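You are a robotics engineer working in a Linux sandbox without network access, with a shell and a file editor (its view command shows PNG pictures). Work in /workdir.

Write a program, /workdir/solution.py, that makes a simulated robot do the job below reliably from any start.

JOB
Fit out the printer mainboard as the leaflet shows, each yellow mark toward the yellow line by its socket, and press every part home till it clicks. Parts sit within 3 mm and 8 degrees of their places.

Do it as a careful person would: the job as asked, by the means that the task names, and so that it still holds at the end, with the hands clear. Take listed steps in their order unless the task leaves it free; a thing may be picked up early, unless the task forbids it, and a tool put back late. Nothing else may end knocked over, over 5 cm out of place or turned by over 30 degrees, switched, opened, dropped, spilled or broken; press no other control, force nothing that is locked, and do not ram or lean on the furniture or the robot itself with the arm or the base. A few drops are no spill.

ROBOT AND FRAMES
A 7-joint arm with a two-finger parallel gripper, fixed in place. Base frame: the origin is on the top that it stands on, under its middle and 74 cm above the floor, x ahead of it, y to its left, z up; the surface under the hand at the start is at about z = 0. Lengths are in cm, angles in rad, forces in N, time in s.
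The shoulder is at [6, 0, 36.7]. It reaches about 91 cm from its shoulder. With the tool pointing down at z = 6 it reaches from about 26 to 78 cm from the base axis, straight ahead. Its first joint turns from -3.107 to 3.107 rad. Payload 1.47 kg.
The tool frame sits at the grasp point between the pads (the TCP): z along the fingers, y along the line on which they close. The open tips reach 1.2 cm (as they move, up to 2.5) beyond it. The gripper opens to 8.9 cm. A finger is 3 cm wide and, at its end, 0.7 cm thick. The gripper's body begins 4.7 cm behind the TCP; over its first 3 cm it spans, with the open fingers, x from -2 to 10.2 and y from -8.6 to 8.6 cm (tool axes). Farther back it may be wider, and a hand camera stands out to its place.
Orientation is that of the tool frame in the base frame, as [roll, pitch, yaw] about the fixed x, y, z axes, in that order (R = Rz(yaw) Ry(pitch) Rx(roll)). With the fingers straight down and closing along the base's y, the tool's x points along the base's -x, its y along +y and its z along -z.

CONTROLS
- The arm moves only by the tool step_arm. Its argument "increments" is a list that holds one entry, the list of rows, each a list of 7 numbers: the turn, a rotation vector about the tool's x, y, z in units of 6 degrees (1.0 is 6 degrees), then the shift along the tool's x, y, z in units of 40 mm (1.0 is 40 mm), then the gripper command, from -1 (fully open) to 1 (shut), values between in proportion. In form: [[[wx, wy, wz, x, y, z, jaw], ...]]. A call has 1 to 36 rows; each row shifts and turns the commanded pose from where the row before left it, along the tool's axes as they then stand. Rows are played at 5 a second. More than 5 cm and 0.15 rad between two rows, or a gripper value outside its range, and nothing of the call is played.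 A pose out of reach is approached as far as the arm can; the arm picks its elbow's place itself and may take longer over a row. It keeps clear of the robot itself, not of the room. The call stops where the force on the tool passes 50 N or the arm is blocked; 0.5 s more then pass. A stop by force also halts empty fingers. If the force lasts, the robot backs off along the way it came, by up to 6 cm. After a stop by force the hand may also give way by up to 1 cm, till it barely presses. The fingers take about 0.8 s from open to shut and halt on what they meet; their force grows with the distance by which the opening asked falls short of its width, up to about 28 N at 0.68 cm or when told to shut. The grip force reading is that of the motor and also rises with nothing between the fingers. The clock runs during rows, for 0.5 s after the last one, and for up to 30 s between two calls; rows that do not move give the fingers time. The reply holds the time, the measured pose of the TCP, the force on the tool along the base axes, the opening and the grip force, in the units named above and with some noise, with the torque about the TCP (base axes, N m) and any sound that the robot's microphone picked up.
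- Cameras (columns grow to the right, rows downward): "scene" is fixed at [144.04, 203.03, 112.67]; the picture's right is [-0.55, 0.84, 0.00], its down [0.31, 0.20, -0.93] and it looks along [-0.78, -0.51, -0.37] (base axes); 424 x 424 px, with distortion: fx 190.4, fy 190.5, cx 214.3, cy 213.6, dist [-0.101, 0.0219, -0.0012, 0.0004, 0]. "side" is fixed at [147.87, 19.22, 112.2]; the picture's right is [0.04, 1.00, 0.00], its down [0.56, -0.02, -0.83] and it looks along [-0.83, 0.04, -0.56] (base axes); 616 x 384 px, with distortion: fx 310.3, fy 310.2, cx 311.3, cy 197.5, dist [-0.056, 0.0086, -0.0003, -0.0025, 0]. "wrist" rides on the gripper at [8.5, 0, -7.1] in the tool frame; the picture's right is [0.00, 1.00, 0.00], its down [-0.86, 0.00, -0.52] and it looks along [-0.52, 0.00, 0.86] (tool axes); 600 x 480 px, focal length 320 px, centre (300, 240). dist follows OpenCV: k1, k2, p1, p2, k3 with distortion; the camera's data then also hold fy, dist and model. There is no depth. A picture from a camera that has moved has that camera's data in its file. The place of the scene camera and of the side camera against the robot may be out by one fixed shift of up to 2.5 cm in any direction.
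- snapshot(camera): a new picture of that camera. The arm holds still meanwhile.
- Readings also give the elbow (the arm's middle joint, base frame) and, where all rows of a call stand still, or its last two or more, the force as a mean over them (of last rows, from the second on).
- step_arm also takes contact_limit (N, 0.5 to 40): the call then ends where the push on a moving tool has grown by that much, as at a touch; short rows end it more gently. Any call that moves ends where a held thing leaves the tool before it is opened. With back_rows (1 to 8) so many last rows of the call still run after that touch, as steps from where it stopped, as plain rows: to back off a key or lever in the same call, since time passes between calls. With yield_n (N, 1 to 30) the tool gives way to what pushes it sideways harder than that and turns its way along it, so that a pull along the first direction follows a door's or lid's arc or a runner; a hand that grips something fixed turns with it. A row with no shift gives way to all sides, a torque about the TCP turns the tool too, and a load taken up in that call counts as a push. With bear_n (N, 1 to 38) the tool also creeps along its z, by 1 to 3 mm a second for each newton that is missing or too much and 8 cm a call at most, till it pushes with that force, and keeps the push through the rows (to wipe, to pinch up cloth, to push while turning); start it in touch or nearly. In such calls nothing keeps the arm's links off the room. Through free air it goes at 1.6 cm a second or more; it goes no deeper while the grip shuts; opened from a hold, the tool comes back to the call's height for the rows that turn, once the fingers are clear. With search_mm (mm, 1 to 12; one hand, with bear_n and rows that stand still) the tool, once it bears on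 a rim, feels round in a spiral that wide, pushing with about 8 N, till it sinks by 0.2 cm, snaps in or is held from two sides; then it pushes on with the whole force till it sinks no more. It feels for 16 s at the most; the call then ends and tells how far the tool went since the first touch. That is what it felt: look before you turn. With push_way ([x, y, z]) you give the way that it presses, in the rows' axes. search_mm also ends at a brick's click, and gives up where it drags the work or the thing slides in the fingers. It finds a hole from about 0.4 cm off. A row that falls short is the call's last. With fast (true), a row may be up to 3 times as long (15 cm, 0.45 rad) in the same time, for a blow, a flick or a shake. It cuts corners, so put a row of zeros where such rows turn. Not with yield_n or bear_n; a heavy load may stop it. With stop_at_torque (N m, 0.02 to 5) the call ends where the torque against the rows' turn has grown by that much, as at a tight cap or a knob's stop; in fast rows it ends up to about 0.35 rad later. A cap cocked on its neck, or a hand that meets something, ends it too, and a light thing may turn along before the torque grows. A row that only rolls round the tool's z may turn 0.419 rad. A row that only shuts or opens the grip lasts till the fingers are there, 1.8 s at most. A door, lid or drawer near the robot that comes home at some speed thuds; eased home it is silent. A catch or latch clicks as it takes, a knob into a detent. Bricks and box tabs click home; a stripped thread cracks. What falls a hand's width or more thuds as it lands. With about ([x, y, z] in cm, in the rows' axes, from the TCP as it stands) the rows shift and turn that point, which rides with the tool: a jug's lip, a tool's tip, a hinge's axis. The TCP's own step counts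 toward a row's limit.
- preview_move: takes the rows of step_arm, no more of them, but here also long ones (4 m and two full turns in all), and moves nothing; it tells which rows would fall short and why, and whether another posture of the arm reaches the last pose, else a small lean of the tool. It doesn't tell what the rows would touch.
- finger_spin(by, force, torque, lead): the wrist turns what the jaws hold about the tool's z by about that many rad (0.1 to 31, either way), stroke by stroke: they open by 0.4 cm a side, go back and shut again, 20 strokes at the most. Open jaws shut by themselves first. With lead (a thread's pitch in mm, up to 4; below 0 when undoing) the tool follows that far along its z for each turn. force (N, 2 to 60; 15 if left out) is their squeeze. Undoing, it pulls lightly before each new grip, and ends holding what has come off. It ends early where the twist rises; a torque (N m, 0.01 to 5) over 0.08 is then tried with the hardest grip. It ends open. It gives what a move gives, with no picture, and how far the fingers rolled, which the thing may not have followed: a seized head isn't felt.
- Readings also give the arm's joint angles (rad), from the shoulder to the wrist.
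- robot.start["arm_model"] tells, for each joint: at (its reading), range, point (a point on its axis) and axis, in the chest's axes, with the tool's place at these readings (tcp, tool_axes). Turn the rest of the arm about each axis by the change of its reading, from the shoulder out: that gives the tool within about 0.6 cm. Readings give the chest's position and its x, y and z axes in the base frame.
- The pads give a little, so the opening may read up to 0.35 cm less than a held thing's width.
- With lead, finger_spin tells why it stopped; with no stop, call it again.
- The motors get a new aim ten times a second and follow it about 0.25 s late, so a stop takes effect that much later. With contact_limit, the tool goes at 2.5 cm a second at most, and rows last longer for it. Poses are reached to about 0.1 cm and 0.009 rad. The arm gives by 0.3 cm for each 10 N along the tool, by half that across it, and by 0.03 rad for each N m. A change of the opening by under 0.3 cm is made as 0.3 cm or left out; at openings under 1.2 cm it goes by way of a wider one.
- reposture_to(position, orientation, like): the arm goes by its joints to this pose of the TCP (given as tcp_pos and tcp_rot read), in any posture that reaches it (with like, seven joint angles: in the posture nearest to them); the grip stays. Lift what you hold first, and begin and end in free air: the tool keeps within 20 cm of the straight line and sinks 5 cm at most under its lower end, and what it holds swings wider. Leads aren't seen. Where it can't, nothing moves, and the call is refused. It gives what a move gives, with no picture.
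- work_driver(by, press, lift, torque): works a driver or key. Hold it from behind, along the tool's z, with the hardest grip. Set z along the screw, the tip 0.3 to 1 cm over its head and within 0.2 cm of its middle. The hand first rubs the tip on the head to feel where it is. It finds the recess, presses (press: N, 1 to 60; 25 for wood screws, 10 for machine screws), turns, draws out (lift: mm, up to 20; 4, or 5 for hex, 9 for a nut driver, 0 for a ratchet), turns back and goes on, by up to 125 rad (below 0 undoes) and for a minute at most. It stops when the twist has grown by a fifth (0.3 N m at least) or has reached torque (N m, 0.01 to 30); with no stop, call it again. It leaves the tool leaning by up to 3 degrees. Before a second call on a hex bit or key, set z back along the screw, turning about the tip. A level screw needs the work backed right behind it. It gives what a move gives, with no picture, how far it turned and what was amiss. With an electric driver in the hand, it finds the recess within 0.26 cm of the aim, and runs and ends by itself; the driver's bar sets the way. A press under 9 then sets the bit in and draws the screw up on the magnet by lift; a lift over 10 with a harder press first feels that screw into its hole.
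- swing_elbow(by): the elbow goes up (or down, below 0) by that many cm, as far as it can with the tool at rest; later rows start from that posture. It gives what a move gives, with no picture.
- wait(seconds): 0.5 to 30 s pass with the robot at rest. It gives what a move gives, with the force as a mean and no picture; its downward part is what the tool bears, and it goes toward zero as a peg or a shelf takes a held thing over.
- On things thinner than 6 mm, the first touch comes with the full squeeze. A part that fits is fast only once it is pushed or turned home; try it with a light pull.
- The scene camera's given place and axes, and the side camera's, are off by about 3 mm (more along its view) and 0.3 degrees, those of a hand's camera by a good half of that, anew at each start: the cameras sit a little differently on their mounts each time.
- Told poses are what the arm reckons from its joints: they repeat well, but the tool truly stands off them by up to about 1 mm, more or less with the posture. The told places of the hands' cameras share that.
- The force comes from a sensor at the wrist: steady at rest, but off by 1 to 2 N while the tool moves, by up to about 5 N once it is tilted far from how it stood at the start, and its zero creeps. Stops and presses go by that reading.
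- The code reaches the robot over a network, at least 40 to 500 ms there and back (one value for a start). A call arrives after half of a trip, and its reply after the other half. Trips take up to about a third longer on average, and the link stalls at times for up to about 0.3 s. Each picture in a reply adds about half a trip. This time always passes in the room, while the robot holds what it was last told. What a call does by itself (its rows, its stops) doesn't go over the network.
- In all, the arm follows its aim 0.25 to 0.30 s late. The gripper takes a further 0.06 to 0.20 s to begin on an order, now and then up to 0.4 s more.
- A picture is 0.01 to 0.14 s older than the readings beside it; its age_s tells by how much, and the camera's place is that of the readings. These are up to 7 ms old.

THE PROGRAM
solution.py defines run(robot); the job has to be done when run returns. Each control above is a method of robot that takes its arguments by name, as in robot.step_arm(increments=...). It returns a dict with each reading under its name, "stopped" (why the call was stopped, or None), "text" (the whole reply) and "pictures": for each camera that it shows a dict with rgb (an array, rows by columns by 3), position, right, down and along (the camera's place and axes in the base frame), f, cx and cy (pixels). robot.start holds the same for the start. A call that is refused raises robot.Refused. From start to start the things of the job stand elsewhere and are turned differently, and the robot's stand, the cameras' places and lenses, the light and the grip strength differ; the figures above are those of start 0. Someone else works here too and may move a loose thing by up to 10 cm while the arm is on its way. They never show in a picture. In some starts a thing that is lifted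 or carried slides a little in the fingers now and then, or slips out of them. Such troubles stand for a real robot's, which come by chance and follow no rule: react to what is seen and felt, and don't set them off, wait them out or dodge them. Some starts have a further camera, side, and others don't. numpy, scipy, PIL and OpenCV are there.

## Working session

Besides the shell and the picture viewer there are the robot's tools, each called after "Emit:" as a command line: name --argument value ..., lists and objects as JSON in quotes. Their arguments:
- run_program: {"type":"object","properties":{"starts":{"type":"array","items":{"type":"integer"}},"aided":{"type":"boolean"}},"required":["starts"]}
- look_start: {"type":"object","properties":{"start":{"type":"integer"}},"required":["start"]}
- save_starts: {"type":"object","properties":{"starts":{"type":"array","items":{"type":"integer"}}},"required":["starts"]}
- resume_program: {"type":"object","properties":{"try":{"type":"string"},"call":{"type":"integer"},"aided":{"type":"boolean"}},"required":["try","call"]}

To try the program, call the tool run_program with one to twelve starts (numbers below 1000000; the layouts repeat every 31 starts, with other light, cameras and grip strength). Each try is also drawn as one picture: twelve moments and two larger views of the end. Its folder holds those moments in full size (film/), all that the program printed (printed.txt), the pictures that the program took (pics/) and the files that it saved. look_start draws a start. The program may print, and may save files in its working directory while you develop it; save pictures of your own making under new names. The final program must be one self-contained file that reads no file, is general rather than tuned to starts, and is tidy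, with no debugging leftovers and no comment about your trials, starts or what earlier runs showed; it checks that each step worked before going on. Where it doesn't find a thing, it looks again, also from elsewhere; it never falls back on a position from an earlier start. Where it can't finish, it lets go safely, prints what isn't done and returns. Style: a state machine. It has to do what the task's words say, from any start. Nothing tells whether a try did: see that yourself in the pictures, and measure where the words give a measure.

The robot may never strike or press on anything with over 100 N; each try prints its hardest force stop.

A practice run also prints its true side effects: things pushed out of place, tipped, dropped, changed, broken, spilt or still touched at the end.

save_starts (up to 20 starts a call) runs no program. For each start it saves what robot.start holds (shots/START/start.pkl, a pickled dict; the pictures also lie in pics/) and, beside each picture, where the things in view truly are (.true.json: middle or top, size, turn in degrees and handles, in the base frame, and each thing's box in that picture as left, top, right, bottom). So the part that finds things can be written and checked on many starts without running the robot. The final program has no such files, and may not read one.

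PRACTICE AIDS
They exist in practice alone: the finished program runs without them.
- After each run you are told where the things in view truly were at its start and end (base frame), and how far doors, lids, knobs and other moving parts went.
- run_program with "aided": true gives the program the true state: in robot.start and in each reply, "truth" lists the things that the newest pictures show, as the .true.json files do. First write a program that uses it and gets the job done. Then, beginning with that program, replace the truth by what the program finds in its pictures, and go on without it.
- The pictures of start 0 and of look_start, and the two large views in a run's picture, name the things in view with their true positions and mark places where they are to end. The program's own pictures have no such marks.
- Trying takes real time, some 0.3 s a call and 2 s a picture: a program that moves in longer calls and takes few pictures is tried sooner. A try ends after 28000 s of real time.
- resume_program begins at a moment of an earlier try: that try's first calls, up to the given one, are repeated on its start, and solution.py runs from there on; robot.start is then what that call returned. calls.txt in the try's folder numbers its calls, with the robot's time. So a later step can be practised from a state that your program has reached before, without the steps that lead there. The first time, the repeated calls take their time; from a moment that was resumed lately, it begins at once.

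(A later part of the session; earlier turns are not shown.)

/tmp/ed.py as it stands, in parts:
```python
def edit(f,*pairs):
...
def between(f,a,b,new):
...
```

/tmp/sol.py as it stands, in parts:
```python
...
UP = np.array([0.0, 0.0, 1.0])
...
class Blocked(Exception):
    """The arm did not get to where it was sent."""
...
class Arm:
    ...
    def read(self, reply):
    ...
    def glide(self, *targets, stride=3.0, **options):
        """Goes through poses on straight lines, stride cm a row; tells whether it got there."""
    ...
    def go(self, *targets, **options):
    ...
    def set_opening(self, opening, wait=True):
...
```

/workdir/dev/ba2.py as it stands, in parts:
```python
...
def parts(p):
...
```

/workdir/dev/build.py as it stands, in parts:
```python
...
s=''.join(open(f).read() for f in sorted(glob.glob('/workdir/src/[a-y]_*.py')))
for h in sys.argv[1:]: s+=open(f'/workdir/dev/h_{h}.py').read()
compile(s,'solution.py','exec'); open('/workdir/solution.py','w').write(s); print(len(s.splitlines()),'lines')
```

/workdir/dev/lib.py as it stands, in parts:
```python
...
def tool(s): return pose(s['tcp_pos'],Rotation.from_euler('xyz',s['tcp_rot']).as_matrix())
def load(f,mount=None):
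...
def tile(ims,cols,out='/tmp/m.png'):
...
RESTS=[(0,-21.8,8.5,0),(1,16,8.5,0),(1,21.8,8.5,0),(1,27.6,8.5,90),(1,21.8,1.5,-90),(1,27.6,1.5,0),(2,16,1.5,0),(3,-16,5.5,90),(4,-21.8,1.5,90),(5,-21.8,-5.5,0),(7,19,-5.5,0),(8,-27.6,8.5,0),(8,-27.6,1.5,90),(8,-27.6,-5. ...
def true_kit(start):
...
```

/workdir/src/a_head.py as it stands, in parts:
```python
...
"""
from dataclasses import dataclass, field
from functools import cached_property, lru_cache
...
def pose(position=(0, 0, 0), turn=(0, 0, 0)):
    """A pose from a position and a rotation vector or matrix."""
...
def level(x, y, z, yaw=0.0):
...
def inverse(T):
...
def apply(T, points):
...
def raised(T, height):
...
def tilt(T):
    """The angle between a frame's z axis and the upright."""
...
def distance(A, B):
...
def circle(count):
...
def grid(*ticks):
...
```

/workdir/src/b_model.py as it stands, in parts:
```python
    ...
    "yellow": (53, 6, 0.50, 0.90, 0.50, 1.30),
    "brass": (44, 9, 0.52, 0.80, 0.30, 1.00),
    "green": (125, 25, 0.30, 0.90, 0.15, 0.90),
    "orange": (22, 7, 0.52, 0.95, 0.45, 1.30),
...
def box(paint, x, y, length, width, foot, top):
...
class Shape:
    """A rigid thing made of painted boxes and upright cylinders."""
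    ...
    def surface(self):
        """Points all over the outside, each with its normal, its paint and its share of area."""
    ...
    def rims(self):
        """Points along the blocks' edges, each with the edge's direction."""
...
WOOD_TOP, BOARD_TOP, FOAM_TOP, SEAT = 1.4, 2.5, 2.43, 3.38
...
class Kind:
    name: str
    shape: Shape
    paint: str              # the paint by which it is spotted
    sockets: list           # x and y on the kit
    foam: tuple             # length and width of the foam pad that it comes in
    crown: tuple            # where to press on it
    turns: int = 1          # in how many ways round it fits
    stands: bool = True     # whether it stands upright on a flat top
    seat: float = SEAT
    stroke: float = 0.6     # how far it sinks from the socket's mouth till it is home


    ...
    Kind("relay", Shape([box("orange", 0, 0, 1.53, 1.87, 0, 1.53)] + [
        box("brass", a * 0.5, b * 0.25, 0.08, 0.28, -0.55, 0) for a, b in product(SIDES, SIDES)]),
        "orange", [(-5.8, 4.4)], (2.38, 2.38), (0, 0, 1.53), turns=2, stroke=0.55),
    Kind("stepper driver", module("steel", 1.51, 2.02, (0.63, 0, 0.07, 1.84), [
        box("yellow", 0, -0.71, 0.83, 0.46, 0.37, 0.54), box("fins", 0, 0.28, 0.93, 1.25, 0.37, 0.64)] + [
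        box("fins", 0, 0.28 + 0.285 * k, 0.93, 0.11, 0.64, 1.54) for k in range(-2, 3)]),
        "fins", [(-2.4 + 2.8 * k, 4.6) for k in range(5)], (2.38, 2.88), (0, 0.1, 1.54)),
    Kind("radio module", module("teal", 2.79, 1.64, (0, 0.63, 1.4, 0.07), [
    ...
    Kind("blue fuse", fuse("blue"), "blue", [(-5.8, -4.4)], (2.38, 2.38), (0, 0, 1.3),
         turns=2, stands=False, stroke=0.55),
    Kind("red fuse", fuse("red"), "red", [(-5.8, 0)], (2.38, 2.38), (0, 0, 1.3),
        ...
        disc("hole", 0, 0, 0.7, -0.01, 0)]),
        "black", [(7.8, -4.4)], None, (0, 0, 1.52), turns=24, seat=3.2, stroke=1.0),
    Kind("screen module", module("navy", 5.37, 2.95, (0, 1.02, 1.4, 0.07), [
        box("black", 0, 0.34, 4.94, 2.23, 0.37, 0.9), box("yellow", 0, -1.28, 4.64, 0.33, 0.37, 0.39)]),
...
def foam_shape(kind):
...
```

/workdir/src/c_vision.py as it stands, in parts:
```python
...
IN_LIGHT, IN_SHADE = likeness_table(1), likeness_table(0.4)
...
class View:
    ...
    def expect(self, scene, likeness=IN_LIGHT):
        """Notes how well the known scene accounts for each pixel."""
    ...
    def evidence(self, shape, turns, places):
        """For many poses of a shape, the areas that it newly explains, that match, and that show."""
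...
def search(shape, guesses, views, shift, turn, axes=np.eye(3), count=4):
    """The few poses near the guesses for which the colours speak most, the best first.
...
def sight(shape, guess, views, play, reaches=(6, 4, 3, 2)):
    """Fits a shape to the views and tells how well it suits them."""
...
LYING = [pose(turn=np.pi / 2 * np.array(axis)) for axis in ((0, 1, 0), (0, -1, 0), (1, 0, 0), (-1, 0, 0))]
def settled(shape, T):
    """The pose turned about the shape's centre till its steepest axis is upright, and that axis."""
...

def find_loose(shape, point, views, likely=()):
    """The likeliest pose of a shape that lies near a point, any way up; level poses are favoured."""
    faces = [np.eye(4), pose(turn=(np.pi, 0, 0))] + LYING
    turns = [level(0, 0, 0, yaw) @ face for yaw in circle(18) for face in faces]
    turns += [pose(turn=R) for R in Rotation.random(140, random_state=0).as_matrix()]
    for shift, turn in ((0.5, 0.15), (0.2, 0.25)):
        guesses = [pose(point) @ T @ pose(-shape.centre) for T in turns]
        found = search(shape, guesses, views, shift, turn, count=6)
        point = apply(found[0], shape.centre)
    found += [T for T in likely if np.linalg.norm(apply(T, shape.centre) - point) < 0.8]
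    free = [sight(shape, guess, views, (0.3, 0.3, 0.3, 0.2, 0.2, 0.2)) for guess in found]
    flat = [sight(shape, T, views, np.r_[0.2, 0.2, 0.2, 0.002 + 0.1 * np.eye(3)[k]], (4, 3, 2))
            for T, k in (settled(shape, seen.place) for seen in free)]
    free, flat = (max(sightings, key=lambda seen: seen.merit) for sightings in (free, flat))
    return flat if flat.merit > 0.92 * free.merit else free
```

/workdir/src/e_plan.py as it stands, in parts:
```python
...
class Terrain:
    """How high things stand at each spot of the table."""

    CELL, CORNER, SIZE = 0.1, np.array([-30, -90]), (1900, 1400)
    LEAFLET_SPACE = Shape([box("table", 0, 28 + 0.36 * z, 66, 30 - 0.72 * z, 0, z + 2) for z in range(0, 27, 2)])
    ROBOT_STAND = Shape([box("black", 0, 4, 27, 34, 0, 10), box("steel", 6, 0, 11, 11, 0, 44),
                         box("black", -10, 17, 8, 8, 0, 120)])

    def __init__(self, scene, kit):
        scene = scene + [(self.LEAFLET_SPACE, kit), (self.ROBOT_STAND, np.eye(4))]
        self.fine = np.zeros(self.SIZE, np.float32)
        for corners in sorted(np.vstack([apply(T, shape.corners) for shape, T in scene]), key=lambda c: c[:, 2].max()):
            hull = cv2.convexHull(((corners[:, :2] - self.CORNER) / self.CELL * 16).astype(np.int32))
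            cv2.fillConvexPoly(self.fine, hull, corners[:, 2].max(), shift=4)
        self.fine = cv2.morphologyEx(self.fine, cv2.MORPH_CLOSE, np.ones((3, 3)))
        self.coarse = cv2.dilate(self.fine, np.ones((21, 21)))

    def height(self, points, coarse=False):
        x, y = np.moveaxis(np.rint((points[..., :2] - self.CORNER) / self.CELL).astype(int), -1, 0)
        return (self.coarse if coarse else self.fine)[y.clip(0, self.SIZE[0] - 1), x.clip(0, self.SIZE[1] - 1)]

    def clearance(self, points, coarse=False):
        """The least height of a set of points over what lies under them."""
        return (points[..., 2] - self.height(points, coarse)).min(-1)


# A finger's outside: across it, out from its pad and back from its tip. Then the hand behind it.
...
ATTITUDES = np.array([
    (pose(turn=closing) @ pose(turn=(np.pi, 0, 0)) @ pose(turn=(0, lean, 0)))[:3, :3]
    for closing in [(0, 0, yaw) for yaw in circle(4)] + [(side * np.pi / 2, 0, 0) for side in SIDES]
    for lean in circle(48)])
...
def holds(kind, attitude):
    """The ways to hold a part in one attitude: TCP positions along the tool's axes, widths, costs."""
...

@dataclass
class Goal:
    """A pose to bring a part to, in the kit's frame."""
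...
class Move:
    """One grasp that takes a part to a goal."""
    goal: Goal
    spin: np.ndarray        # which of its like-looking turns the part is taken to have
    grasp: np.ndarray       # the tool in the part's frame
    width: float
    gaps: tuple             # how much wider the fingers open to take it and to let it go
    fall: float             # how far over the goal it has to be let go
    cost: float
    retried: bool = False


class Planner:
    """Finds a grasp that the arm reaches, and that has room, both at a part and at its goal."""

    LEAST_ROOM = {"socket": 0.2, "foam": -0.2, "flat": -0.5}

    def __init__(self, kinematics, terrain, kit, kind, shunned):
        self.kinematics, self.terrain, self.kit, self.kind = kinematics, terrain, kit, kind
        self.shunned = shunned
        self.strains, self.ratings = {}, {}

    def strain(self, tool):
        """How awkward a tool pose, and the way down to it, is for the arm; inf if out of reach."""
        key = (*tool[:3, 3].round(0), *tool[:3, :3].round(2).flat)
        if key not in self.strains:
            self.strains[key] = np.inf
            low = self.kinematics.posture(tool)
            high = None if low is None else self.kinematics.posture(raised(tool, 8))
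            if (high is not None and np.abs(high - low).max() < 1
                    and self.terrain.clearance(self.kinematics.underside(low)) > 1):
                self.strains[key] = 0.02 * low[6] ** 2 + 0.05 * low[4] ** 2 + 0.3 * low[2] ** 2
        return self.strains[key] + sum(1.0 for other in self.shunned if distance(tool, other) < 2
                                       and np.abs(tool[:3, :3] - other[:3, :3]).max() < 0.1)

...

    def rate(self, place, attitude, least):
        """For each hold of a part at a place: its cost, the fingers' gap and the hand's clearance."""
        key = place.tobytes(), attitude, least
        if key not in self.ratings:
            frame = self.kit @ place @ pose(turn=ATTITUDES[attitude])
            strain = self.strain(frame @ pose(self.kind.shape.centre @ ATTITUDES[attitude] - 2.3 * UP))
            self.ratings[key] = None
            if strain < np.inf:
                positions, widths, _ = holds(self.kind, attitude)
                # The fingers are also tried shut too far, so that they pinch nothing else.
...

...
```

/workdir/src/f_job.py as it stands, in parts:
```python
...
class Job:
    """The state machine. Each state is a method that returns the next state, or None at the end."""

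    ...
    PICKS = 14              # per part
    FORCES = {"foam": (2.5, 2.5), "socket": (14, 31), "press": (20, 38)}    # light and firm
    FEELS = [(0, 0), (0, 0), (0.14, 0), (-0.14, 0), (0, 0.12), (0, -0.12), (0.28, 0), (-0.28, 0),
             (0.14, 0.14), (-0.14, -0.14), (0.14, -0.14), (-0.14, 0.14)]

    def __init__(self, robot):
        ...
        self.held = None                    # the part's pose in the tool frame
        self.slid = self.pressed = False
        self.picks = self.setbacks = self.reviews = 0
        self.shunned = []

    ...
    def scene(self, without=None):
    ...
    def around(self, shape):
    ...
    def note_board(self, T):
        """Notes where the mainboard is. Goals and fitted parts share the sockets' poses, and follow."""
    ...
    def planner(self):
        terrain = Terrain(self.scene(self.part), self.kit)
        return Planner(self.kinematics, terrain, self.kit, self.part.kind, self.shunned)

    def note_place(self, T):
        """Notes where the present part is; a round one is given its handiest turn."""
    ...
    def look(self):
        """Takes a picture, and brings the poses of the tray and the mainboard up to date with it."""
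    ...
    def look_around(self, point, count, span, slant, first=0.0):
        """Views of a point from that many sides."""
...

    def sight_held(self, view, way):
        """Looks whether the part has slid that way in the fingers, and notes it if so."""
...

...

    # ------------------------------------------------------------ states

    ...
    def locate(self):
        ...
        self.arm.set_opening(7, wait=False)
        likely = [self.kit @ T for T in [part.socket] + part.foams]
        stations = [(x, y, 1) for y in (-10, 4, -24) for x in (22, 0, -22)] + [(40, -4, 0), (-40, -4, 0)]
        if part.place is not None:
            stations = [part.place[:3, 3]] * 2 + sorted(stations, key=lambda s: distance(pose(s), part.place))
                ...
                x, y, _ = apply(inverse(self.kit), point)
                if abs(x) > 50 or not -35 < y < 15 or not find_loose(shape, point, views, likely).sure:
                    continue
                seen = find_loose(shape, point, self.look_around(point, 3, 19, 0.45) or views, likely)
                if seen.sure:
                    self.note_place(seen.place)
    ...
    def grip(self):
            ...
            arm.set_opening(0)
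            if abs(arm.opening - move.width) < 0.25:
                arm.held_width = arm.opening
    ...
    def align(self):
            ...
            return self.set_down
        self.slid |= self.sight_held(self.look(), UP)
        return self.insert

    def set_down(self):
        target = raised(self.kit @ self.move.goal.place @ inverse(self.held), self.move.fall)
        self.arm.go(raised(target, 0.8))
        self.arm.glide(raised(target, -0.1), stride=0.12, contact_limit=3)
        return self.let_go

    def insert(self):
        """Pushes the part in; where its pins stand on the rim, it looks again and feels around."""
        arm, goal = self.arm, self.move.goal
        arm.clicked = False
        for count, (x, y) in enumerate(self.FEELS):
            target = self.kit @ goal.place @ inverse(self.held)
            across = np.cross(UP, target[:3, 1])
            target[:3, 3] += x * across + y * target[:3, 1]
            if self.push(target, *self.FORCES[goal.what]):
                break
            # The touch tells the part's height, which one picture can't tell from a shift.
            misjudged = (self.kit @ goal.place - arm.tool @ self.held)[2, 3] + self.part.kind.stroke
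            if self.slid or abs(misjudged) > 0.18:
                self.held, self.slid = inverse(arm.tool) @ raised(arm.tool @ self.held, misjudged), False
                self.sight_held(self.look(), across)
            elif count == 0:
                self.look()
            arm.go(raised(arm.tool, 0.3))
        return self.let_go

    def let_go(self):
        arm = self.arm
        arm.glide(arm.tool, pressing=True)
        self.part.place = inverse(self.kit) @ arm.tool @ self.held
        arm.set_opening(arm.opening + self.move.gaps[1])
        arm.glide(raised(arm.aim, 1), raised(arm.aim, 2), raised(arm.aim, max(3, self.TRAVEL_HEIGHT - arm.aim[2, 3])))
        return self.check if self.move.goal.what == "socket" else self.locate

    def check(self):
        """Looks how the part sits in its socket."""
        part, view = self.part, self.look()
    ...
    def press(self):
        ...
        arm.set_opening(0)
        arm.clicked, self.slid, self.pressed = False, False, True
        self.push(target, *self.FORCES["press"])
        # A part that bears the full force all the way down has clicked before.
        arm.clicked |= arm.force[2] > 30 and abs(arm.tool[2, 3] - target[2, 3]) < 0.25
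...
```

View /tmp/m.png

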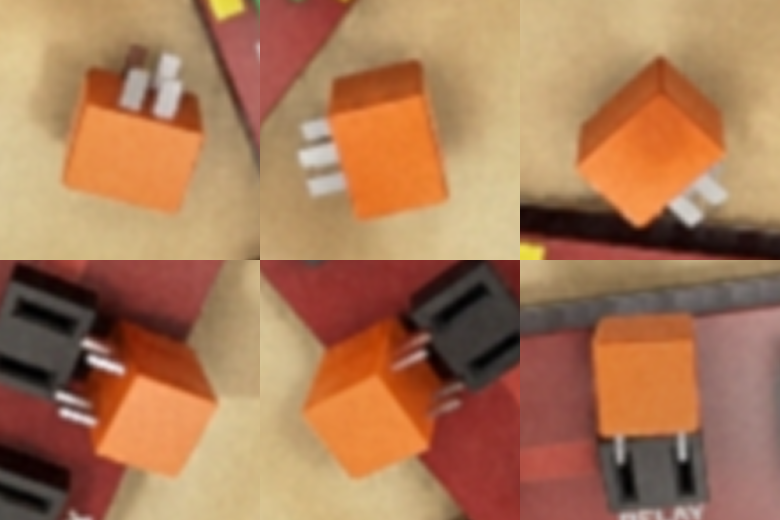

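```bash
cd /workdir && cat dev/ed.py && cp -r src /tmp/src_011 && cat > /tmp/e1.py <<'EOF'
import sys; sys.path.insert(0,'/workdir/dev')
from ed import *
edit('b_model.py','''    "brass": (44, 9, 0.52, 0.80, 0.30, 1.00),
''','','box("brass", a * 0.5, b * 0.25, 0.08, 0.28,','box("steel", a * 0.5, b * 0.26, 0.08, 0.3,',
'''    stands: bool = True     # whether it stands upright on a flat top
''','''    rights: tuple = (0, 35, 70)     # tilts, in degrees, from which it comes to stand on a flat top
    lies: tuple = (180,)            # tilts at which it can be laid down on the way to that
''',
'(0, 0, 1.53), turns=2, stroke=0.55)','(0, 0, 1.53),\n        turns=2, rights=(0,), lies=(90,), stroke=0.55)',
'(2.38, 2.88), (0, 0.1, 1.54))','(2.38, 2.88), (0, 0.1, 1.54),\n        rights=(0, 15), lies=(100,))',
'"black", [(7.8, -4.4)], None, (0, 0, 1.52), turns=24, seat','"black", [(7.8, -4.4)], None, (0, 0, 1.52),\n        turns=24, rights=(0, 22.5), lies=(90, 105), seat')
s=open('/workdir/src/b_model.py').read().replace('stands=False','rights=(), lies=(90,)'); open('/workdir/src/b_model.py','w').write(s)

between('e_plan.py','    LEAFLET_SPACE =','    def clearance','''    ROBOT_STAND = Shape([box("black", 0, 4, 27, 34, 0, 10), box("steel", 6, 0, 11, 11, 0, 44),
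                         box("black", -10, 17, 8, 8, 0, 120)])

    def __init__(self, scene, kit, leaflet_foot=13.5):
        self.to_leaflet = inverse(kit @ pose((0, leaflet_foot, 0)))
        blocks = np.vstack([apply(T, shape.corners) for shape, T in scene] + [self.ROBOT_STAND.corners])
        self.fine = np.zeros(self.SIZE, np.float32)
        for corners in sorted(blocks, key=lambda corners: corners[:, 2].max()):
            hull = cv2.convexHull(((corners[:, :2] - self.CORNER) / self.CELL * 16).astype(np.int32))
            cv2.fillConvexPoly(self.fine, hull, corners[:, 2].max(), shift=4)
        self.fine = cv2.morphologyEx(self.fine, cv2.MORPH_CLOSE, np.ones((3, 3)))
        self.coarse = cv2.dilate(self.fine, np.ones((21, 21)))

    def height(self, points, coarse=False):
        """The height under points, or the greatest within 1 cm; the leaflet leans back behind the tray."""
        x, y = np.moveaxis(np.rint((points[..., :2] - self.CORNER) / self.CELL).astype(int), -1, 0)
        things = (self.coarse if coarse else self.fine)[y.clip(0, self.SIZE[0] - 1), x.clip(0, self.SIZE[1] - 1)]
        along, behind, _ = np.moveaxis(apply(self.to_leaflet, points), -1, 0)
        return np.maximum(things, (1.38 * (behind + coarse)).clip(0, 27) * (np.abs(along) < 33))

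''')
between('e_plan.py','class Planner:','    def strain','''class Planner:
    """Finds a grasp that the arm reaches, and that has room, both at a part and at its goal."""

    LEAST_ROOM = {"socket": 0.2, "foam": -0.2, "flat": -0.5}

    def __init__(self, kinematics, terrain, kit, shunned):
        self.kinematics, self.terrain, self.kit, self.shunned = kinematics, terrain, kit, shunned
        self.strains, self.ratings = {}, {}

''')
edit('e_plan.py','    retried: bool = False\n','''    rough: bool = False     # whether the part may turn as the fingers shut
    retried: bool = False
''')
s=open('/workdir/src/e_plan.py').read(); s=s[:s.index('    def rate(')]+'''    def rate(self, kind, place, attitude, least):
        """For each hold of a part at a place: its cost, the fingers' gap and the hand's clearance."""
        key = kind, place.tobytes(), attitude, least
        if key not in self.ratings:
            frame = self.kit @ place @ pose(turn=ATTITUDES[attitude])
            positions, widths, _ = holds(kind, attitude)
            self.ratings[key] = None
            narrow = self.room(frame, positions, widths + 0.7)
            if (narrow > least).any():
                # The fingers are also tried shut too far, so that they pinch nothing else.
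                shut, wide = (self.room(frame, positions, widths + gap) for gap in (-0.4, 1.2))
                room = np.minimum(shut, narrow)
                strain = self.strain(frame @ pose(positions[narrow > least].mean(0)))
                costs = np.where(room > least, strain + 0.2 * (wide <= least) + (0.2 - room).clip(0), np.inf)
                if np.isfinite(costs).any():
                    self.ratings[key] = costs, np.where(wide > least, 1.0, 0.6), room
        return self.ratings[key]

    def plan(self, kind, place, goals):
        """The cheapest move of a part from its place on the kit to one of the goals, or None."""
        options, best = [], None
        for spin, goal in product([level(0, 0, 0, yaw) for yaw in circle(kind.turns)], goals):
            rises = np.array([T[2, :3] @ ATTITUDES for T in (place @ spin, goal.place)])
            leans = np.arccos(-rises[..., 2].clip(-1, 1))
            costs = goal.cost + (leans ** 2 + 0.3 * leans + rises[..., 1] ** 2).sum(0)
            suits = ((leans < 1.35) & (rises[..., 0] > -0.8) & (np.abs(rises[..., 1]) < 0.7)).all(0)
            suits &= (leans[1] < 0.42) | (goal.what != "socket")
            suits[48:] &= kind.turns <= 2
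            options += [(costs[attitude], spin, goal, attitude) for attitude in np.flatnonzero(suits)]
        for cost, spin, goal, attitude in sorted(options, key=lambda option: option[0]):
            if best and cost + 0.5 > best.cost:
                break
            take = self.rate(kind, place @ spin, attitude, 0.04)
            put = take and self.rate(kind, goal.place, attitude, self.LEAST_ROOM[goal.what])
            if not put:
                continue
            positions, widths, costs = holds(kind, attitude)
            falls = (0.05 - put[2]).clip(0)
            costs = costs + cost + take[0] + put[0] + falls
            k = costs.argmin()
            if costs[k] < (best.cost if best else np.inf):
                grasp = pose(turn=ATTITUDES[attitude]) @ pose(positions[k])
                best = Move(goal, spin, grasp, widths[k], (take[1][k], put[1][k]), falls[k], costs[k])
        return best

    def flat_goals(self, shape, place, attitudes):
        """Poses on the clearest spots of the wood, or where the part lies, if that is clear."""
        spots = np.vstack([place[:3, 3], grid(np.arange(-28.0, 29), np.arange(-7.0, 7), [0])])
        radii = np.arange(0, 5.1, 0.25)
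        rings = np.array([[(r * np.cos(a), r * np.sin(a), 0) for a in circle(24)] for r in radii])
        heights = self.terrain.height(apply(self.kit, spots[:, None, None] + rings))
        even = (np.abs(heights - heights[:, :1]) < 0.15).all(2)
        clear = radii[even.cumprod(1).sum(1) - 1]
        goals, chosen = [], []
        for k in np.argsort(-clear, kind="stable"):
            if clear[k] < shape.radius or len(chosen) == 3:
                break
            if all(np.linalg.norm(spots[k] - other) > 6 for other in chosen):
                chosen.append(spots[k])
                floor = WOOD_TOP if heights[k, 0, 0] > 0.7 else 0.0
                for yaw, attitude in product(circle(12), attitudes):
                    T = level(*spots[k, :2], 0, yaw) @ attitude @ pose(-shape.centre)
                    T = raised(T, floor - apply(T, shape.surface[0])[:, 2].min())
                    goals.append(Goal(T, "flat", 0.1 * (5 - clear[k]) + 0.005 * distance(T, place) + 2 * tilt(T)))
        return goals

    def rescue(self, part):
        """Takes a part out of a tight spot, gripping it any way round, as if it were a box."""
        moves = []
        for yaw in circle(24)[:6]:
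            frame = level(*part.place[:3, 3], yaw)
            inside = inverse(frame) @ part.place
            points = apply(inside, part.kind.shape.surface[0])
            low, high = points.min(0), points.max(0)
            inside = pose(-np.r_[(low + high)[:2] / 2, low[2]]) @ inside
            length, width, height = high - low
            lump = replace(part.kind, shape=Shape([box("mixed", 0, 0, length, width, 0, height)]),
                           crown=(0, 0, height), turns=1)
            place = part.place @ inverse(inside)
            move = self.plan(lump, place, self.flat_goals(lump.shape, place, [np.eye(4)]))
            if move:
                goal = Goal(move.goal.place @ inside, "flat")
                moves.append(replace(move, goal=goal, grasp=inverse(inside) @ move.grasp, rough=True))
        return min(moves, key=lambda move: move.cost, default=None)

    def next_move(self, part):
        """Straight to the socket if it can be done; else stands the part up, or lays it out for that."""
        kind, place = part.kind, part.place
        axes = [(0, 1, 0), (0, -1, 0), (1, 0, 0), (-1, 0, 0)][:4 if kind.turns <= 2 else 1]

        def tilted(angles):
            return [pose(turn=np.radians(angle) * np.array(axis)) for angle in angles for axis in axes[:4 if angle else 1]]

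        standing = self.flat_goals(kind.shape, place, tilted(kind.rights)) or [
            Goal(foam @ level(0, 0, 0, yaw), "foam") for foam in part.foams for yaw in circle(2)]
        move = self.plan(kind, place, [Goal(part.socket, "socket")]) or self.plan(kind, place, standing)
        if move:
            return move
        lying = self.flat_goals(kind.shape, place, tilted(kind.lies))
        for _ in range(12):
            move = self.plan(kind, place, lying)
            if not move or self.plan(kind, move.goal.place, standing):
                break
            lying = [goal for goal in lying if goal is not move.goal]
        return move or self.rescue(part)
'''; open('/workdir/src/e_plan.py','w').write(s)
edit('a_head.py','import dataclass, field','import dataclass, field, replace')
edit('f_job.py','''        terrain = Terrain(self.scene(self.part), self.kit)
        return Planner(self.kinematics, terrain, self.kit, self.part.kind, self.shunned)
''','''        """A planner for the present part; the hand goes close to the leaflet only if the part lies there."""
        foot = np.clip(apply(self.part.place, self.part.kind.shape.centre)[1] + 2.5, 13.5, 16.5)
        return Planner(self.kinematics, Terrain(self.scene(self.part), self.kit, foot), self.kit, self.shunned)
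''')
EOF
python3 /tmp/e1.py && cat > dev/plantest.py <<'EOF'
import sys; sys.path.insert(0,'/workdir/dev')
from lib import *
from scipy.optimize import minimize
class R: pass
def com(sh):
    v=sh.half.prod(1)*np.where(sh.round,.785,1); return v@sh.middle/v.sum()
def rest(J,sh,T,rng,ter):
    """quasi-static settling on the terrain"""
    c=com(sh); P=np.vstack([sh.surface[0][::5],sh.rims[0]])-c; X=J.kit@T@pose(c); Rm=X[:3,:3]; xy=X[:2,3]
    def hz(Rm,xy): return -ter.clearance(P@Rm.T+np.r_[xy,0])
    h=hz(Rm,xy)
    for i in range(1500):
        s=.05 if i<1000 else .01; R2=pose(turn=rng.normal(size=3)*s*[1,1,.2])[:3,:3]@Rm; xy2=xy+rng.normal(size=2)*s*.7; h2=hz(R2,xy2)
        if h2<h-1e-4-.15*np.linalg.norm(xy2-xy): Rm,xy,h=R2,xy2,h2
    return pose(np.r_[xy,h],Rm)@pose(-c)
def setup(st):
    r=R(); r.start=pickle.load(open(f'/workdir/shots/{st}/start.pkl','rb')); J=Job(r); J.kit=true_kit(st); J.note_board(J.kit)
    for p,(k,x,y,a) in zip([p for p in J.parts if p.kind.foam],RESTS):
        p.place=level(x,y,FOAM_TOP,np.radians(a)); p.foams=[p.place]; J.foams.append((foam_shape(p.kind),p.place))
    return J
def case(n):
    rng=np.random.default_rng(n); st=[0,5,6,9,4,15,20][n%7]; J=setup(st); i=[0,1,4,6,7,8,9,10,11,12,14][n%11]
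    for p in J.parts[:i]: p.place=p.socket
    p=J.part=J.parts[i]; sh=p.kind.shape; ter=Terrain(J.scene(p),J.kit,15.8)
    a=p.place[:3,3] if p.foams else np.array([20,-12,0]); u=rng.random(); xy=(a*u+p.socket[:3,3]*(1-u))[:2]+rng.normal(size=2)*4; xy[1]=min(xy[1],14.3)
    J.note_place(rest(J,sh,pose((*xy,0),Rotation.random(random_state=n).as_matrix()),rng,ter))
    out=f'{n} s{st} {p.kind.name[:5]} {apply(p.place,sh.centre).round(1).tolist()}'; worst=0
    for k in range(7):
        t=time.process_time(); m=J.planner().next_move(p); worst=max(worst,time.process_time()-t); out+=f' {np.degrees(tilt(p.place)):.0f}'
        if not m: out+=' NONE'; break
        a,b=p.place@m.spin@m.grasp,m.goal.place@m.grasp
        out+=('R' if m.rough else m.goal.what[:2])+'(%.0f,%.0f)'%tuple(np.degrees(np.arcsin([a[2,0],b[2,0]])))
        if m.goal.what=='socket': break
        J.note_place(J.kit@m.goal.place if m.goal.what=='foam' else rest(J,sh,m.goal.place,rng,ter))
    else: out+=' LOOP'
    return out+f' {worst:.0f}s',k
if __name__=='__main__':
    import multiprocessing as mp
    ns=range(int(sys.argv[1]),int(sys.argv[2])) if len(sys.argv)==3 else [int(x) for x in sys.argv[1].split(',')]
    with mp.Pool(2) as P: res=P.map(case,ns,1)
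    for o,k in res:
        if len(sys.argv)==2 or k>2 or 'NONE' in o or int(o.split()[-1][:-1])>25: print(o)
    print(np.bincount([k for o,k in res]),'none',sum('NONE' in o for o,k in res),'loop',sum('LOOP' in o for o,k in res),'rescue',sum('R(' in o for o,k in res))
EOF
export OMP_NUM_THREADS=1 OPENBLAS_NUM_THREADS=1; time timeout 550 python3 dev/plantest.py 0 44
```

```text
def edit(f,*pairs):
    p='/workdir/'+f; s=open(p).read()
    for a,b in zip(pairs[::2],pairs[1::2]):
        assert s.count(a)==1,(f,s.count(a),a)
        s=s.replace(a,b)
    open(p,'w').write(s)
def between(f,a,b,new):
    p='/workdir/'+f; s=open(p).read(); assert s.count(a)==1,(s.count(a),a); i=s.index(a); j=s.index(b,i+1) if b else len(s)
    open(p,'w').write(s[:i]+new+s[j:])Traceback (most recent call last):
  File "/tmp/e1.py", line 3, in <module>
    edit('b_model.py','''    "brass": (44, 9, 0.52, 0.80, 0.30, 1.00),
    ~~~~^^^^^^^^^^^^^^^^^^^^^^^^^^^^^^^^^^^^^^^^^^^^^^^^^^^^^^^^^^^^^^
    ''','','box("brass", a * 0.5, b * 0.25, 0.08, 0.28,','box("steel", a * 0.5, b * 0.26, 0.08, 0.3,',
    ^^^^^^^^^^^^^^^^^^^^^^^^^^^^^^^^^^^^^^^^^^^^^^^^^^^^^^^^^^^^^^^^^^^^^^^^^^^^^^^^^^^^^^^^^^^^^^^^^^
    ...<5 lines>...
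    '(2.38, 2.88), (0, 0.1, 1.54))','(2.38, 2.88), (0, 0.1, 1.54),\n        rights=(0, 15), lies=(100,))',
    ^^^^^^^^^^^^^^^^^^^^^^^^^^^^^^^^^^^^^^^^^^^^^^^^^^^^^^^^^^^^^^^^^^^^^^^^^^^^^^^^^^^^^^^^^^^^^^^^^^^^^^
    '"black", [(7.8, -4.4)], None, (0, 0, 1.52), turns=24, seat','"black", [(7.8, -4.4)], None, (0, 0, 1.52),\n        turns=24, rights=(0, 22.5), lies=(90, 105), seat')
    ^^^^^^^^^^^^^^^^^^^^^^^^^^^^^^^^^^^^^^^^^^^^^^^^^^^^^^^^^^^^^^^^^^^^^^^^^^^^^^^^^^^^^^^^^^^^^^^^^^^^^^^^^^^^^^^^^^^^^^^^^^^^^^^^^^^^^^^^^^^^^^^^^^^^^^^^^^^^^^^^^^^^^
  File "/workdir/dev/ed.py", line 2, in edit
    p='/workdir/'+f; s=open(p).read()
                       ~~~~^^^
FileNotFoundError: [Errno 2] No such file or directory: '/workdir/b_model.py'
python3.13: can't open file '/workdir/dev/plantest.py': [Errno 2] No such file or directory

real	0m0.018s
user	0m0.018s
sys	0m0.000s
```

```bash
cd /workdir && sed -i "s#p='/workdir/'+f;#p='/workdir/'+(f if '/' in f else 'src/'+f);#" dev/ed.py && python3 /tmp/e1.py; cat > dev/plantest.py <<'EOF'
import sys; sys.path.insert(0,'/workdir/dev')
from lib import *
class R: pass
def com(sh):
    v=sh.half.prod(1)*np.where(sh.round,.785,1); return v@sh.middle/v.sum()
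def rest(J,sh,T,rng,ter):
    """quasi-static settling on the terrain"""
    c=com(sh); P=np.vstack([sh.surface[0][::5],sh.rims[0]])-c; X=J.kit@T@pose(c); Rm=X[:3,:3]; xy=X[:2,3]
    def hz(Rm,xy): return -ter.clearance(P@Rm.T+np.r_[xy,0])
    h=hz(Rm,xy)
    for i in range(1500):
        s=.05 if i<1000 else .01; R2=pose(turn=rng.normal(size=3)*s*[1,1,.2])[:3,:3]@Rm; xy2=xy+rng.normal(size=2)*s*.7; h2=hz(R2,xy2)
        if h2<h-1e-4-.15*np.linalg.norm(xy2-xy): Rm,xy,h=R2,xy2,h2
    return pose(np.r_[xy,h],Rm)@pose(-c)
def setup(st):
    r=R(); r.start=pickle.load(open(f'/workdir/shots/{st}/start.pkl','rb')); J=Job(r); J.kit=true_kit(st); J.note_board(J.kit)
    for p,(k,x,y,a) in zip([p for p in J.parts if p.kind.foam],RESTS):
        p.place=level(x,y,FOAM_TOP,np.radians(a)); p.foams=[p.place]; J.foams.append((foam_shape(p.kind),p.place))
    return J
def case(n):
    rng=np.random.default_rng(n); st=[0,5,6,9,4,15,20][n%7]; J=setup(st); i=[0,1,4,6,7,8,9,10,11,12,14][n%11]
    for p in J.parts[:i]: p.place=p.socket
    p=J.part=J.parts[i]; sh=p.kind.shape; ter=Terrain(J.scene(p),J.kit,15.8)
    a=p.place[:3,3] if p.foams else np.array([20,-12,0]); u=rng.random(); xy=(a*u+p.socket[:3,3]*(1-u))[:2]+rng.normal(size=2)*4; xy[1]=min(xy[1],14.3)
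    J.note_place(rest(J,sh,pose((*xy,0),Rotation.random(random_state=n).as_matrix()),rng,ter))
    out=f'{n} s{st} {p.kind.name[:5]} {apply(p.place,sh.centre).round(1).tolist()}'; worst=0
    for k in range(7):
        t=time.process_time(); m=J.planner().next_move(p); worst=max(worst,time.process_time()-t); out+=f' {np.degrees(tilt(p.place)):.0f}'
        if not m: out+=' NONE'; break
        a,b=p.place@m.spin@m.grasp,m.goal.place@m.grasp
        out+=('R' if m.rough else m.goal.what[:2])+'(%.0f,%.0f)'%tuple(np.degrees(np.arcsin([a[2,0],b[2,0]])))
        if m.goal.what=='socket': break
        J.note_place(J.kit@m.goal.place if m.goal.what=='foam' else rest(J,sh,m.goal.place,rng,ter))
    else: out+=' LOOP'
    return out+f' {worst:.0f}s',k
if __name__=='__main__':
    import multiprocessing as mp
    ns=range(int(sys.argv[1]),int(sys.argv[2])) if len(sys.argv)==3 else [int(x) for x in sys.argv[1].split(',')]
    with mp.Pool(2) as P: res=P.map(case,ns,1)
    for o,k in res:
        if len(sys.argv)==2 or k>2 or 'NONE' in o or int(o.split()[-1][:-1])>25: print(o)
    print(np.bincount([k for o,k in res]),'none',sum('NONE' in o for o,k in res),'loop',sum('LOOP' in o for o,k in res),'rescue',sum('R(' in o for o,k in res))
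EOF
export OMP_NUM_THREADS=1 OPENBLAS_NUM_THREADS=1; time timeout 550 python3 dev/plantest.py 0 44 2>&1 | tail -30
```

```text
3 s9 radio [-2.2, 2.2, 3.3] 119fl(-36,12) 119fl(-14,35) 119fl(-14,35) 119fl(-14,35) 119fl(-14,35) 119fl(-14,35) 119fl(-14,35) LOOP 10s
24 s9 stepp [12.4, -0.9, 2.1] 105R(-0,-0) 105fl(-15,75) 0so(-0,0) 47s
25 s4 radio [8.8, -2.3, 3.3] 119fl(44,-35) 46fl(1,-10) 46fl(8,-38) 0so(0,0) 2s
[10 12 20  1  0  0  1] none 0 loop 1 rescue 2
real	4m19.982s
user	8m24.228s
sys	0m2.130s
```

```bash
cd /workdir && cat > /tmp/e2.py <<'EOF'
import sys; sys.path.insert(0,'/workdir/dev')
from ed import *
between('e_plan.py','        axes = [(0, 1, 0), (0, -1, 0)','        standing = ','')
edit('e_plan.py','tilted(kind.rights)','tilted(kind, kind.rights, 22)','tilted(kind.lies)','tilted(kind, kind.lies, 180)',
'''@dataclass
class Goal:''','''def tilted(kind, angles, most):
    """A part's attitudes when it is tilted by those degrees, about its x axis by most at the most."""
    turns = {(0, angle, 0) for angle in angles}
    if kind.turns <= 2:
        turns |= {turn for a in angles for turn in ((0, -a, 0), (min(a, most), 0, 0), (-min(a, most), 0, 0))}
    return [pose(turn=np.radians(turn)) for turn in sorted(turns)]


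@dataclass
class Goal:''')
edit('b_model.py','(0, 35, 70) ','(0, 22, 70) ')

between('c_vision.py','def find_loose',None,'''def find_loose(shape, point, views, terrain, likely=()):
    """The likeliest pose of a shape that rests near a point, any way up; level poses are favoured."""
    faces = [np.eye(4), pose(turn=(np.pi, 0, 0))] + LYING
    turns = [level(0, 0, 0, yaw) @ face for yaw in circle(18) for face in faces]
    turns += [pose(turn=R) for R in Rotation.random(140, random_state=0).as_matrix()]
    for shift, turn in ((0.5, 0.15), (0.2, 0.25)):
        guesses = [pose(point) @ T @ pose(-shape.centre) for T in turns]
        found = search(shape, guesses, views, shift, turn, count=5)
        point = apply(found[0], shape.centre)
    # A blocky part looks much the same when it is turned over about its body.
    body = shape.middle[0]
    for flip in LYING[:2] + [pose(turn=np.pi * axis) for axis in np.eye(3)]:
        found += search(shape, [found[0] @ pose(body) @ flip @ pose(-body)], views, 0.15, 0.05, count=1)
    found += [T for T in likely if np.linalg.norm(apply(T, shape.centre) - point) < 0.8]

    def credit(seen):
        """A pose in which the part hovers, or is sunk anywhere but in a likely place, counts less."""
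        gap = abs(terrain.clearance(apply(seen.place, shape.surface[0])))
        return seen.merit * (1 if gap < 0.3 or any(distance(seen.place, T) < 0.7 for T in likely) else 0.8)

    free = [sight(shape, guess, views, (0.3, 0.3, 0.3, 0.2, 0.2, 0.2)) for guess in found]
    flat = [sight(shape, T, views, np.r_[0.2, 0.2, 0.2, 0.002 + 0.1 * np.eye(3)[k]], (4, 3, 2))
            for T, k in (settled(shape, seen.place) for seen in free if abs(seen.place[2, :3]).max() > 0.9)]
    free, flat = (max(sightings, key=credit) for sightings in (free, flat or free))
    return flat if credit(flat) > 0.92 * credit(free) else free
''')

edit('f_job.py','''    FORCES = {"foam": (2.5, 2.5), "socket": (14, 31), "press": (20, 38)}    # light and firm
    FEELS = [(0, 0), (0, 0), (0.14, 0), (-0.14, 0), (0, 0.12), (0, -0.12), (0.28, 0), (-0.28, 0),
             (0.14, 0.14), (-0.14, -0.14), (0.14, -0.14), (-0.14, 0.14)]
''','''    SOFT, LIGHT, FIRM = 2.5, 17.0, 36.0     # pushes
    # Where a part is tried, one after another, across and along the line on which the fingers close.
    FEELS = [(0, 0), (0, 0), (0.25, 0), (-0.25, 0), (0, 0.2), (0, -0.2), (0.45, 0), (-0.45, 0)]
''','self.slid = self.pressed = False\n        self.picks','self.pressed = False\n        self.picks',
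'''                if abs(x) > 50 or not -35 < y < 15 or not find_loose(shape, point, views, likely).sure:
                    continue
                seen = find_loose(shape, point, self.look_around(point, 3, 19, 0.45) or views, likely)
''','''                if abs(x) > 50 or not -35 < y < 17 or not find_loose(shape, point, views, terrain, likely).sure:
                    continue
                seen = find_loose(shape, point, self.look_around(point, 3, 19, 0.45) or views, terrain, likely)
''','''        likely = [self.kit @ T for T in [part.socket] + part.foams]
''','''        likely = [self.kit @ T for T in [part.socket] + part.foams]
        terrain = Terrain(self.scene(part), self.kit, leaflet_foot=18)
''','''            if abs(arm.opening - move.width) < 0.25:''','''            if abs(arm.opening - move.width) < 0.25 or move.rough and arm.opening > 0.3:''',
'''                self.slid = self.pressed = False
''','''                self.pressed = False
''','        self.slid |= self.sight_held(self.look(), UP)\n','        self.sight_held(self.look())\n',
'''        self.arm.go(raised(target, 0.8))
''','''        self.shunned.append(target)
        self.arm.go(raised(target, 1.2))
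''',
'''        arm.clicked, self.slid, self.pressed = False, False, True
        self.push(target, *self.FORCES["press"])
''','''        arm.clicked, self.pressed = False, True
        self.push(target, self.LIGHT, self.FIRM + 4)
''')
between('f_job.py','    def sight_held','    # ------------------------------------------------------------ states','''    def sight_held(self, view):
        """Looks whether the part has slid down in the fingers, and notes it if so."""
        shape, guess = self.part.kind.shape, view.tool @ self.held
        view.expect(self.scene(self.part), IN_SHADE)
        shifts = np.linspace(-0.8, 0.4, 25)
        turns = np.tile(guess[:3, :3], (len(shifts), 1, 1))
        gains = view.evidence(shape, turns, guess[:3, 3] + np.outer(shifts, UP))[0]
        shifted = raised(guess, shifts[(gains - 0.3 * np.abs(shifts)).argmax()])
        seen = sight(shape, shifted, [view], 0.003 + 0.2 * np.r_[np.abs(guess[2, :3]), 0, 0, 0], (4, 3, 2))
        if seen.edges > 0.5 and distance(seen.place, guess) > 0.12:
            self.held = inverse(view.tool) @ seen.place

    def push(self, target, light, firm, wiggle=0.0):
        """Pushes the part down, step by step, toward a tool pose; tells whether it went in.

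        The force stays light as long as the part stands high and has not begun to sink. Where it
        stands high or binds, the hand circles by the wiggle, so that the pins find their way.
        """
        arm, stroke = self.arm, self.part.kind.stroke
        arm.go(raised(target, stroke + 0.7))
        zero, inward = arm.force, self.kinematics.inward(target[:3, 3])
        arm.glide(raised(target, stroke + 0.2), stride=0.2, contact_limit=4)
        aside, force, met, sway = np.zeros(3), np.zeros(3), None, 0.0
        for depth in np.arange(arm.aim[2, 3] - target[2, 3] - 0.3, -2.8, -0.2):
            # The arm flexes outward under load, so its aim has to move inward.
            aside += 0.008 * force * (1, 1, 0)
            aim, before = pose(aside + 0.026 * max(force[2], 0) * inward + depth * UP) @ target, arm.tool
            loop = [pose((sway * np.cos(a), sway * np.sin(a), 0)) @ aim for a in circle(8) if sway]
            if not arm.glide(*loop, aim, pressing=True):
                break
            force, short = arm.force - zero, arm.tool[2, 3] - target[2, 3]
            if arm.clicked or short < -0.6:
                break
            if force[2] > self.SOFT:
                met = min(short, stroke) if met is None else met
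                high = short > stroke - 0.25
                stuck = high and met - short < 0.1
                skid = max(np.hypot(*(arm.tool - before)[:2, 3]) / (0.2 + wiggle / 2),
                           np.hypot(*(arm.tool - target)[:2, 3]) / (0.4 + wiggle / 2))
                if skid > 1 or force[2] > (light if stuck else firm):
                    return not stuck
                sway = wiggle if high else wiggle / 2 * (force[2] > 24)
        return arm.clicked or met is not None

''')
between('f_job.py','    def insert','    def check','''    def insert(self):
        """Pushes the part in; where its pins stay on the rim, it looks again and feels around."""
        arm, move = self.arm, self.move
        arm.clicked = False
        for count, (x, y) in enumerate(self.FEELS):
            target = self.kit @ move.goal.place @ inverse(self.held)
            target[:3, 3] += x * np.cross(UP, target[:3, 1]) + y * target[:3, 1]
            if move.goal.what == "foam":
                entered = self.push(target, self.SOFT, self.SOFT)
            else:
                entered = self.push(target, self.FIRM if count == 1 else self.LIGHT, self.FIRM, wiggle=0.4)
                entered = arm.clicked or entered and count > 0 and arm.tool[2, 3] < target[2, 3] + 0.3
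            if entered:
                return self.let_go
            arm.glide(arm.tool, pressing=True)
            arm.go(raised(arm.tool, 0.5), raised(arm.tool, 2 if count == 0 else 0.7))
            if count == 0:
                self.sight_held(self.look())
        raise Blocked("the part does not go in")

    def let_go(self):
        """Takes the load off the part, so that it can't spring away, and opens the fingers."""
        arm = self.arm
        self.part.place = inverse(self.kit) @ arm.tool @ self.held
        arm.glide(raised(arm.tool, 0.1 * (self.move.goal.what == "socket" and not arm.clicked)), pressing=True)
        arm.set_opening(arm.opening + self.move.gaps[1])
        arm.glide(raised(arm.aim, 1), raised(arm.aim, 2), raised(arm.aim, max(3, self.TRAVEL_HEIGHT - arm.aim[2, 3])))
        return self.check if self.move.goal.what == "socket" else self.locate

''')
EOF
python3 /tmp/e2.py; grep -h -A14 "plan foam" runs/011_start1/log.txt | grep -c . ; python3 dev/seg.py runs/011_start1 12 | grep '^>insert' | head -1 | cut -c1-700;  python3 dev/seg.py runs/011_start7 14 | grep -E '^>(insert|approach)' | sed -E 's/\|kit d [^|#]*//g' | cut -c1-800
```

```text
15
>insert #521[-27.70 -7.73 6.34][-.2 -1.2 .1] #522[-27.60 -7.66 6.01][-.3 -.8 -.2] #523[-27.66 -7.70 5.75][-.4 -1.0 -.2] #524[-27.64 -7.76 5.52][-.3 .2 1.2] #525[-27.65 -7.77 5.51][-1.8 .1 3.8] |push .23 click False F [-1.80 .10 3.80] off [.18 -.03 -.15]
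>approach |plan socket [-9.35 -4.33 3.41] close [1 0 0] tip [0 .06 .37] lean 7 8 w 1.19 [1.00 1.00] fall 0 cost .67 #825s115 |sight e0.98 c0.82 g2.0 d [-.01 -.02 0 0 0 0] at [-27.64 1.52 2.45 0 0 1.58]
>insert #834[-9.50 -4.59 7.25][-.2 -.4 .6] #835[-9.49 -4.59 7.02][-.3 -.5 .6] #836[-9.49 -4.56 6.83][-1.0 -.5 3.3] #837[-9.50 -4.56 6.73][-1.0 -.6 5.1] #838[-9.50 -4.56 6.73][-2.7 .0 9.0] #839[-9.49 -4.56 6.72][-2.6 .4 12.0] #840[-9.50 -4.57 6.72][-4.4 1.4 16.3] #841[-9.50 -4.57 6.72][-5.4 1.0 19.8] #842[-9.49 -4.58 6.71][-4.8 1.1 22.4] #843[-9.50 -4.58 6.71][-6.6 2.2 27.0] #844[-9.49 -4.59 6.70][-6.0 2.3 30.0] #845[-9.48 -4.60 6.69][-5.6 2.2 32.6] |push .38 click False F [-5.60 2.20 32.60] off [.06 .01 -.38]
>approach |plan foam [-27.66 1.53 2.45] close [0 1 0] tip [.25 0 1.22] lean -30 60 w 1.46 [1.00 1.00] fall .14 cost 3.92
>insert #881[-27.68 -.91 6.15][-2.4 -1.0 .4] #882[-27.69 -.95 5.58][-2.2 -.5 2.4] #883[-27.70 -.97 5.56][-3.9 1.2 6.9] |push RIM0.85 click False F [-3.90 1.20 6.90] off [.71 -.05 -.47] #884[-27.71 -.98 5.55][-3.4 1.0 6.8] #885s123 |true [-.04 .04 .03] tilt 3 |sight e0.72 c0.58 g1.4 d [.03 0 0 0 0 0] at [-27.70 1.61 2.98 0 0 -1.57] |held .12 e0.7 SLID #886[-27.63 -.92 5.70][-2.2 -.8 .7] #887[-27.64 -1.07 6.06][-2.1 -1.1 .5] #888[-27.67 -1.07 5.75][-2.2 -1.0 .7] #889[-27.57 -.99 5.46][-1.9 -.9 .8] #890[-27.63 -1.02 5.29][-1.9 -1.0 1.2] #891[-27.65 -1.01 5.13][-2.4 -.6 2.4] #892[-27.69 -1.02 5.12][-3.7 .2 6.0] |push .11 click False F [-3.70 .20 6.00] off [.10 -.05 -.04]
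>approach |plan socket [-9.39 -4.37 3.38] close [0 1 0] tip [-.07 0 .34] lean 8 7 w 1.46 [1.00 1.00] fall 0 cost .70 #911s128 |sight e0.87 c0.47 g1.3 d [.02 .01 0 0 0 0] at [-27.68 1.48 2.49 0 0 -1.57]
>insert #920[-9.12 -4.37 7.21][-.1 -.2 .4] #921[-9.10 -4.42 6.98][.3 -.2 .3] #922[-9.10 -4.41 6.78][-1.5 .1 4.3] #923[-9.12 -4.38 6.74][-1.6 -.6 6.2] #924[-9.12 -4.38 6.69][-3.0 .3 9.9] #925[-9.11 -4.37 6.59][-1.5 -.2 9.6] #926[-9.12 -4.37 6.52][-2.6 .3 12.4] #927[-9.10 -4.36 6.46][-4.5 .6 16.6] #928[-9.11 -4.38 6.17][-1.3 .0 13.6]{'heard': 'snap'} |push -.04 click True F [-1.30 0 13.60] off [0 0 .04]
```

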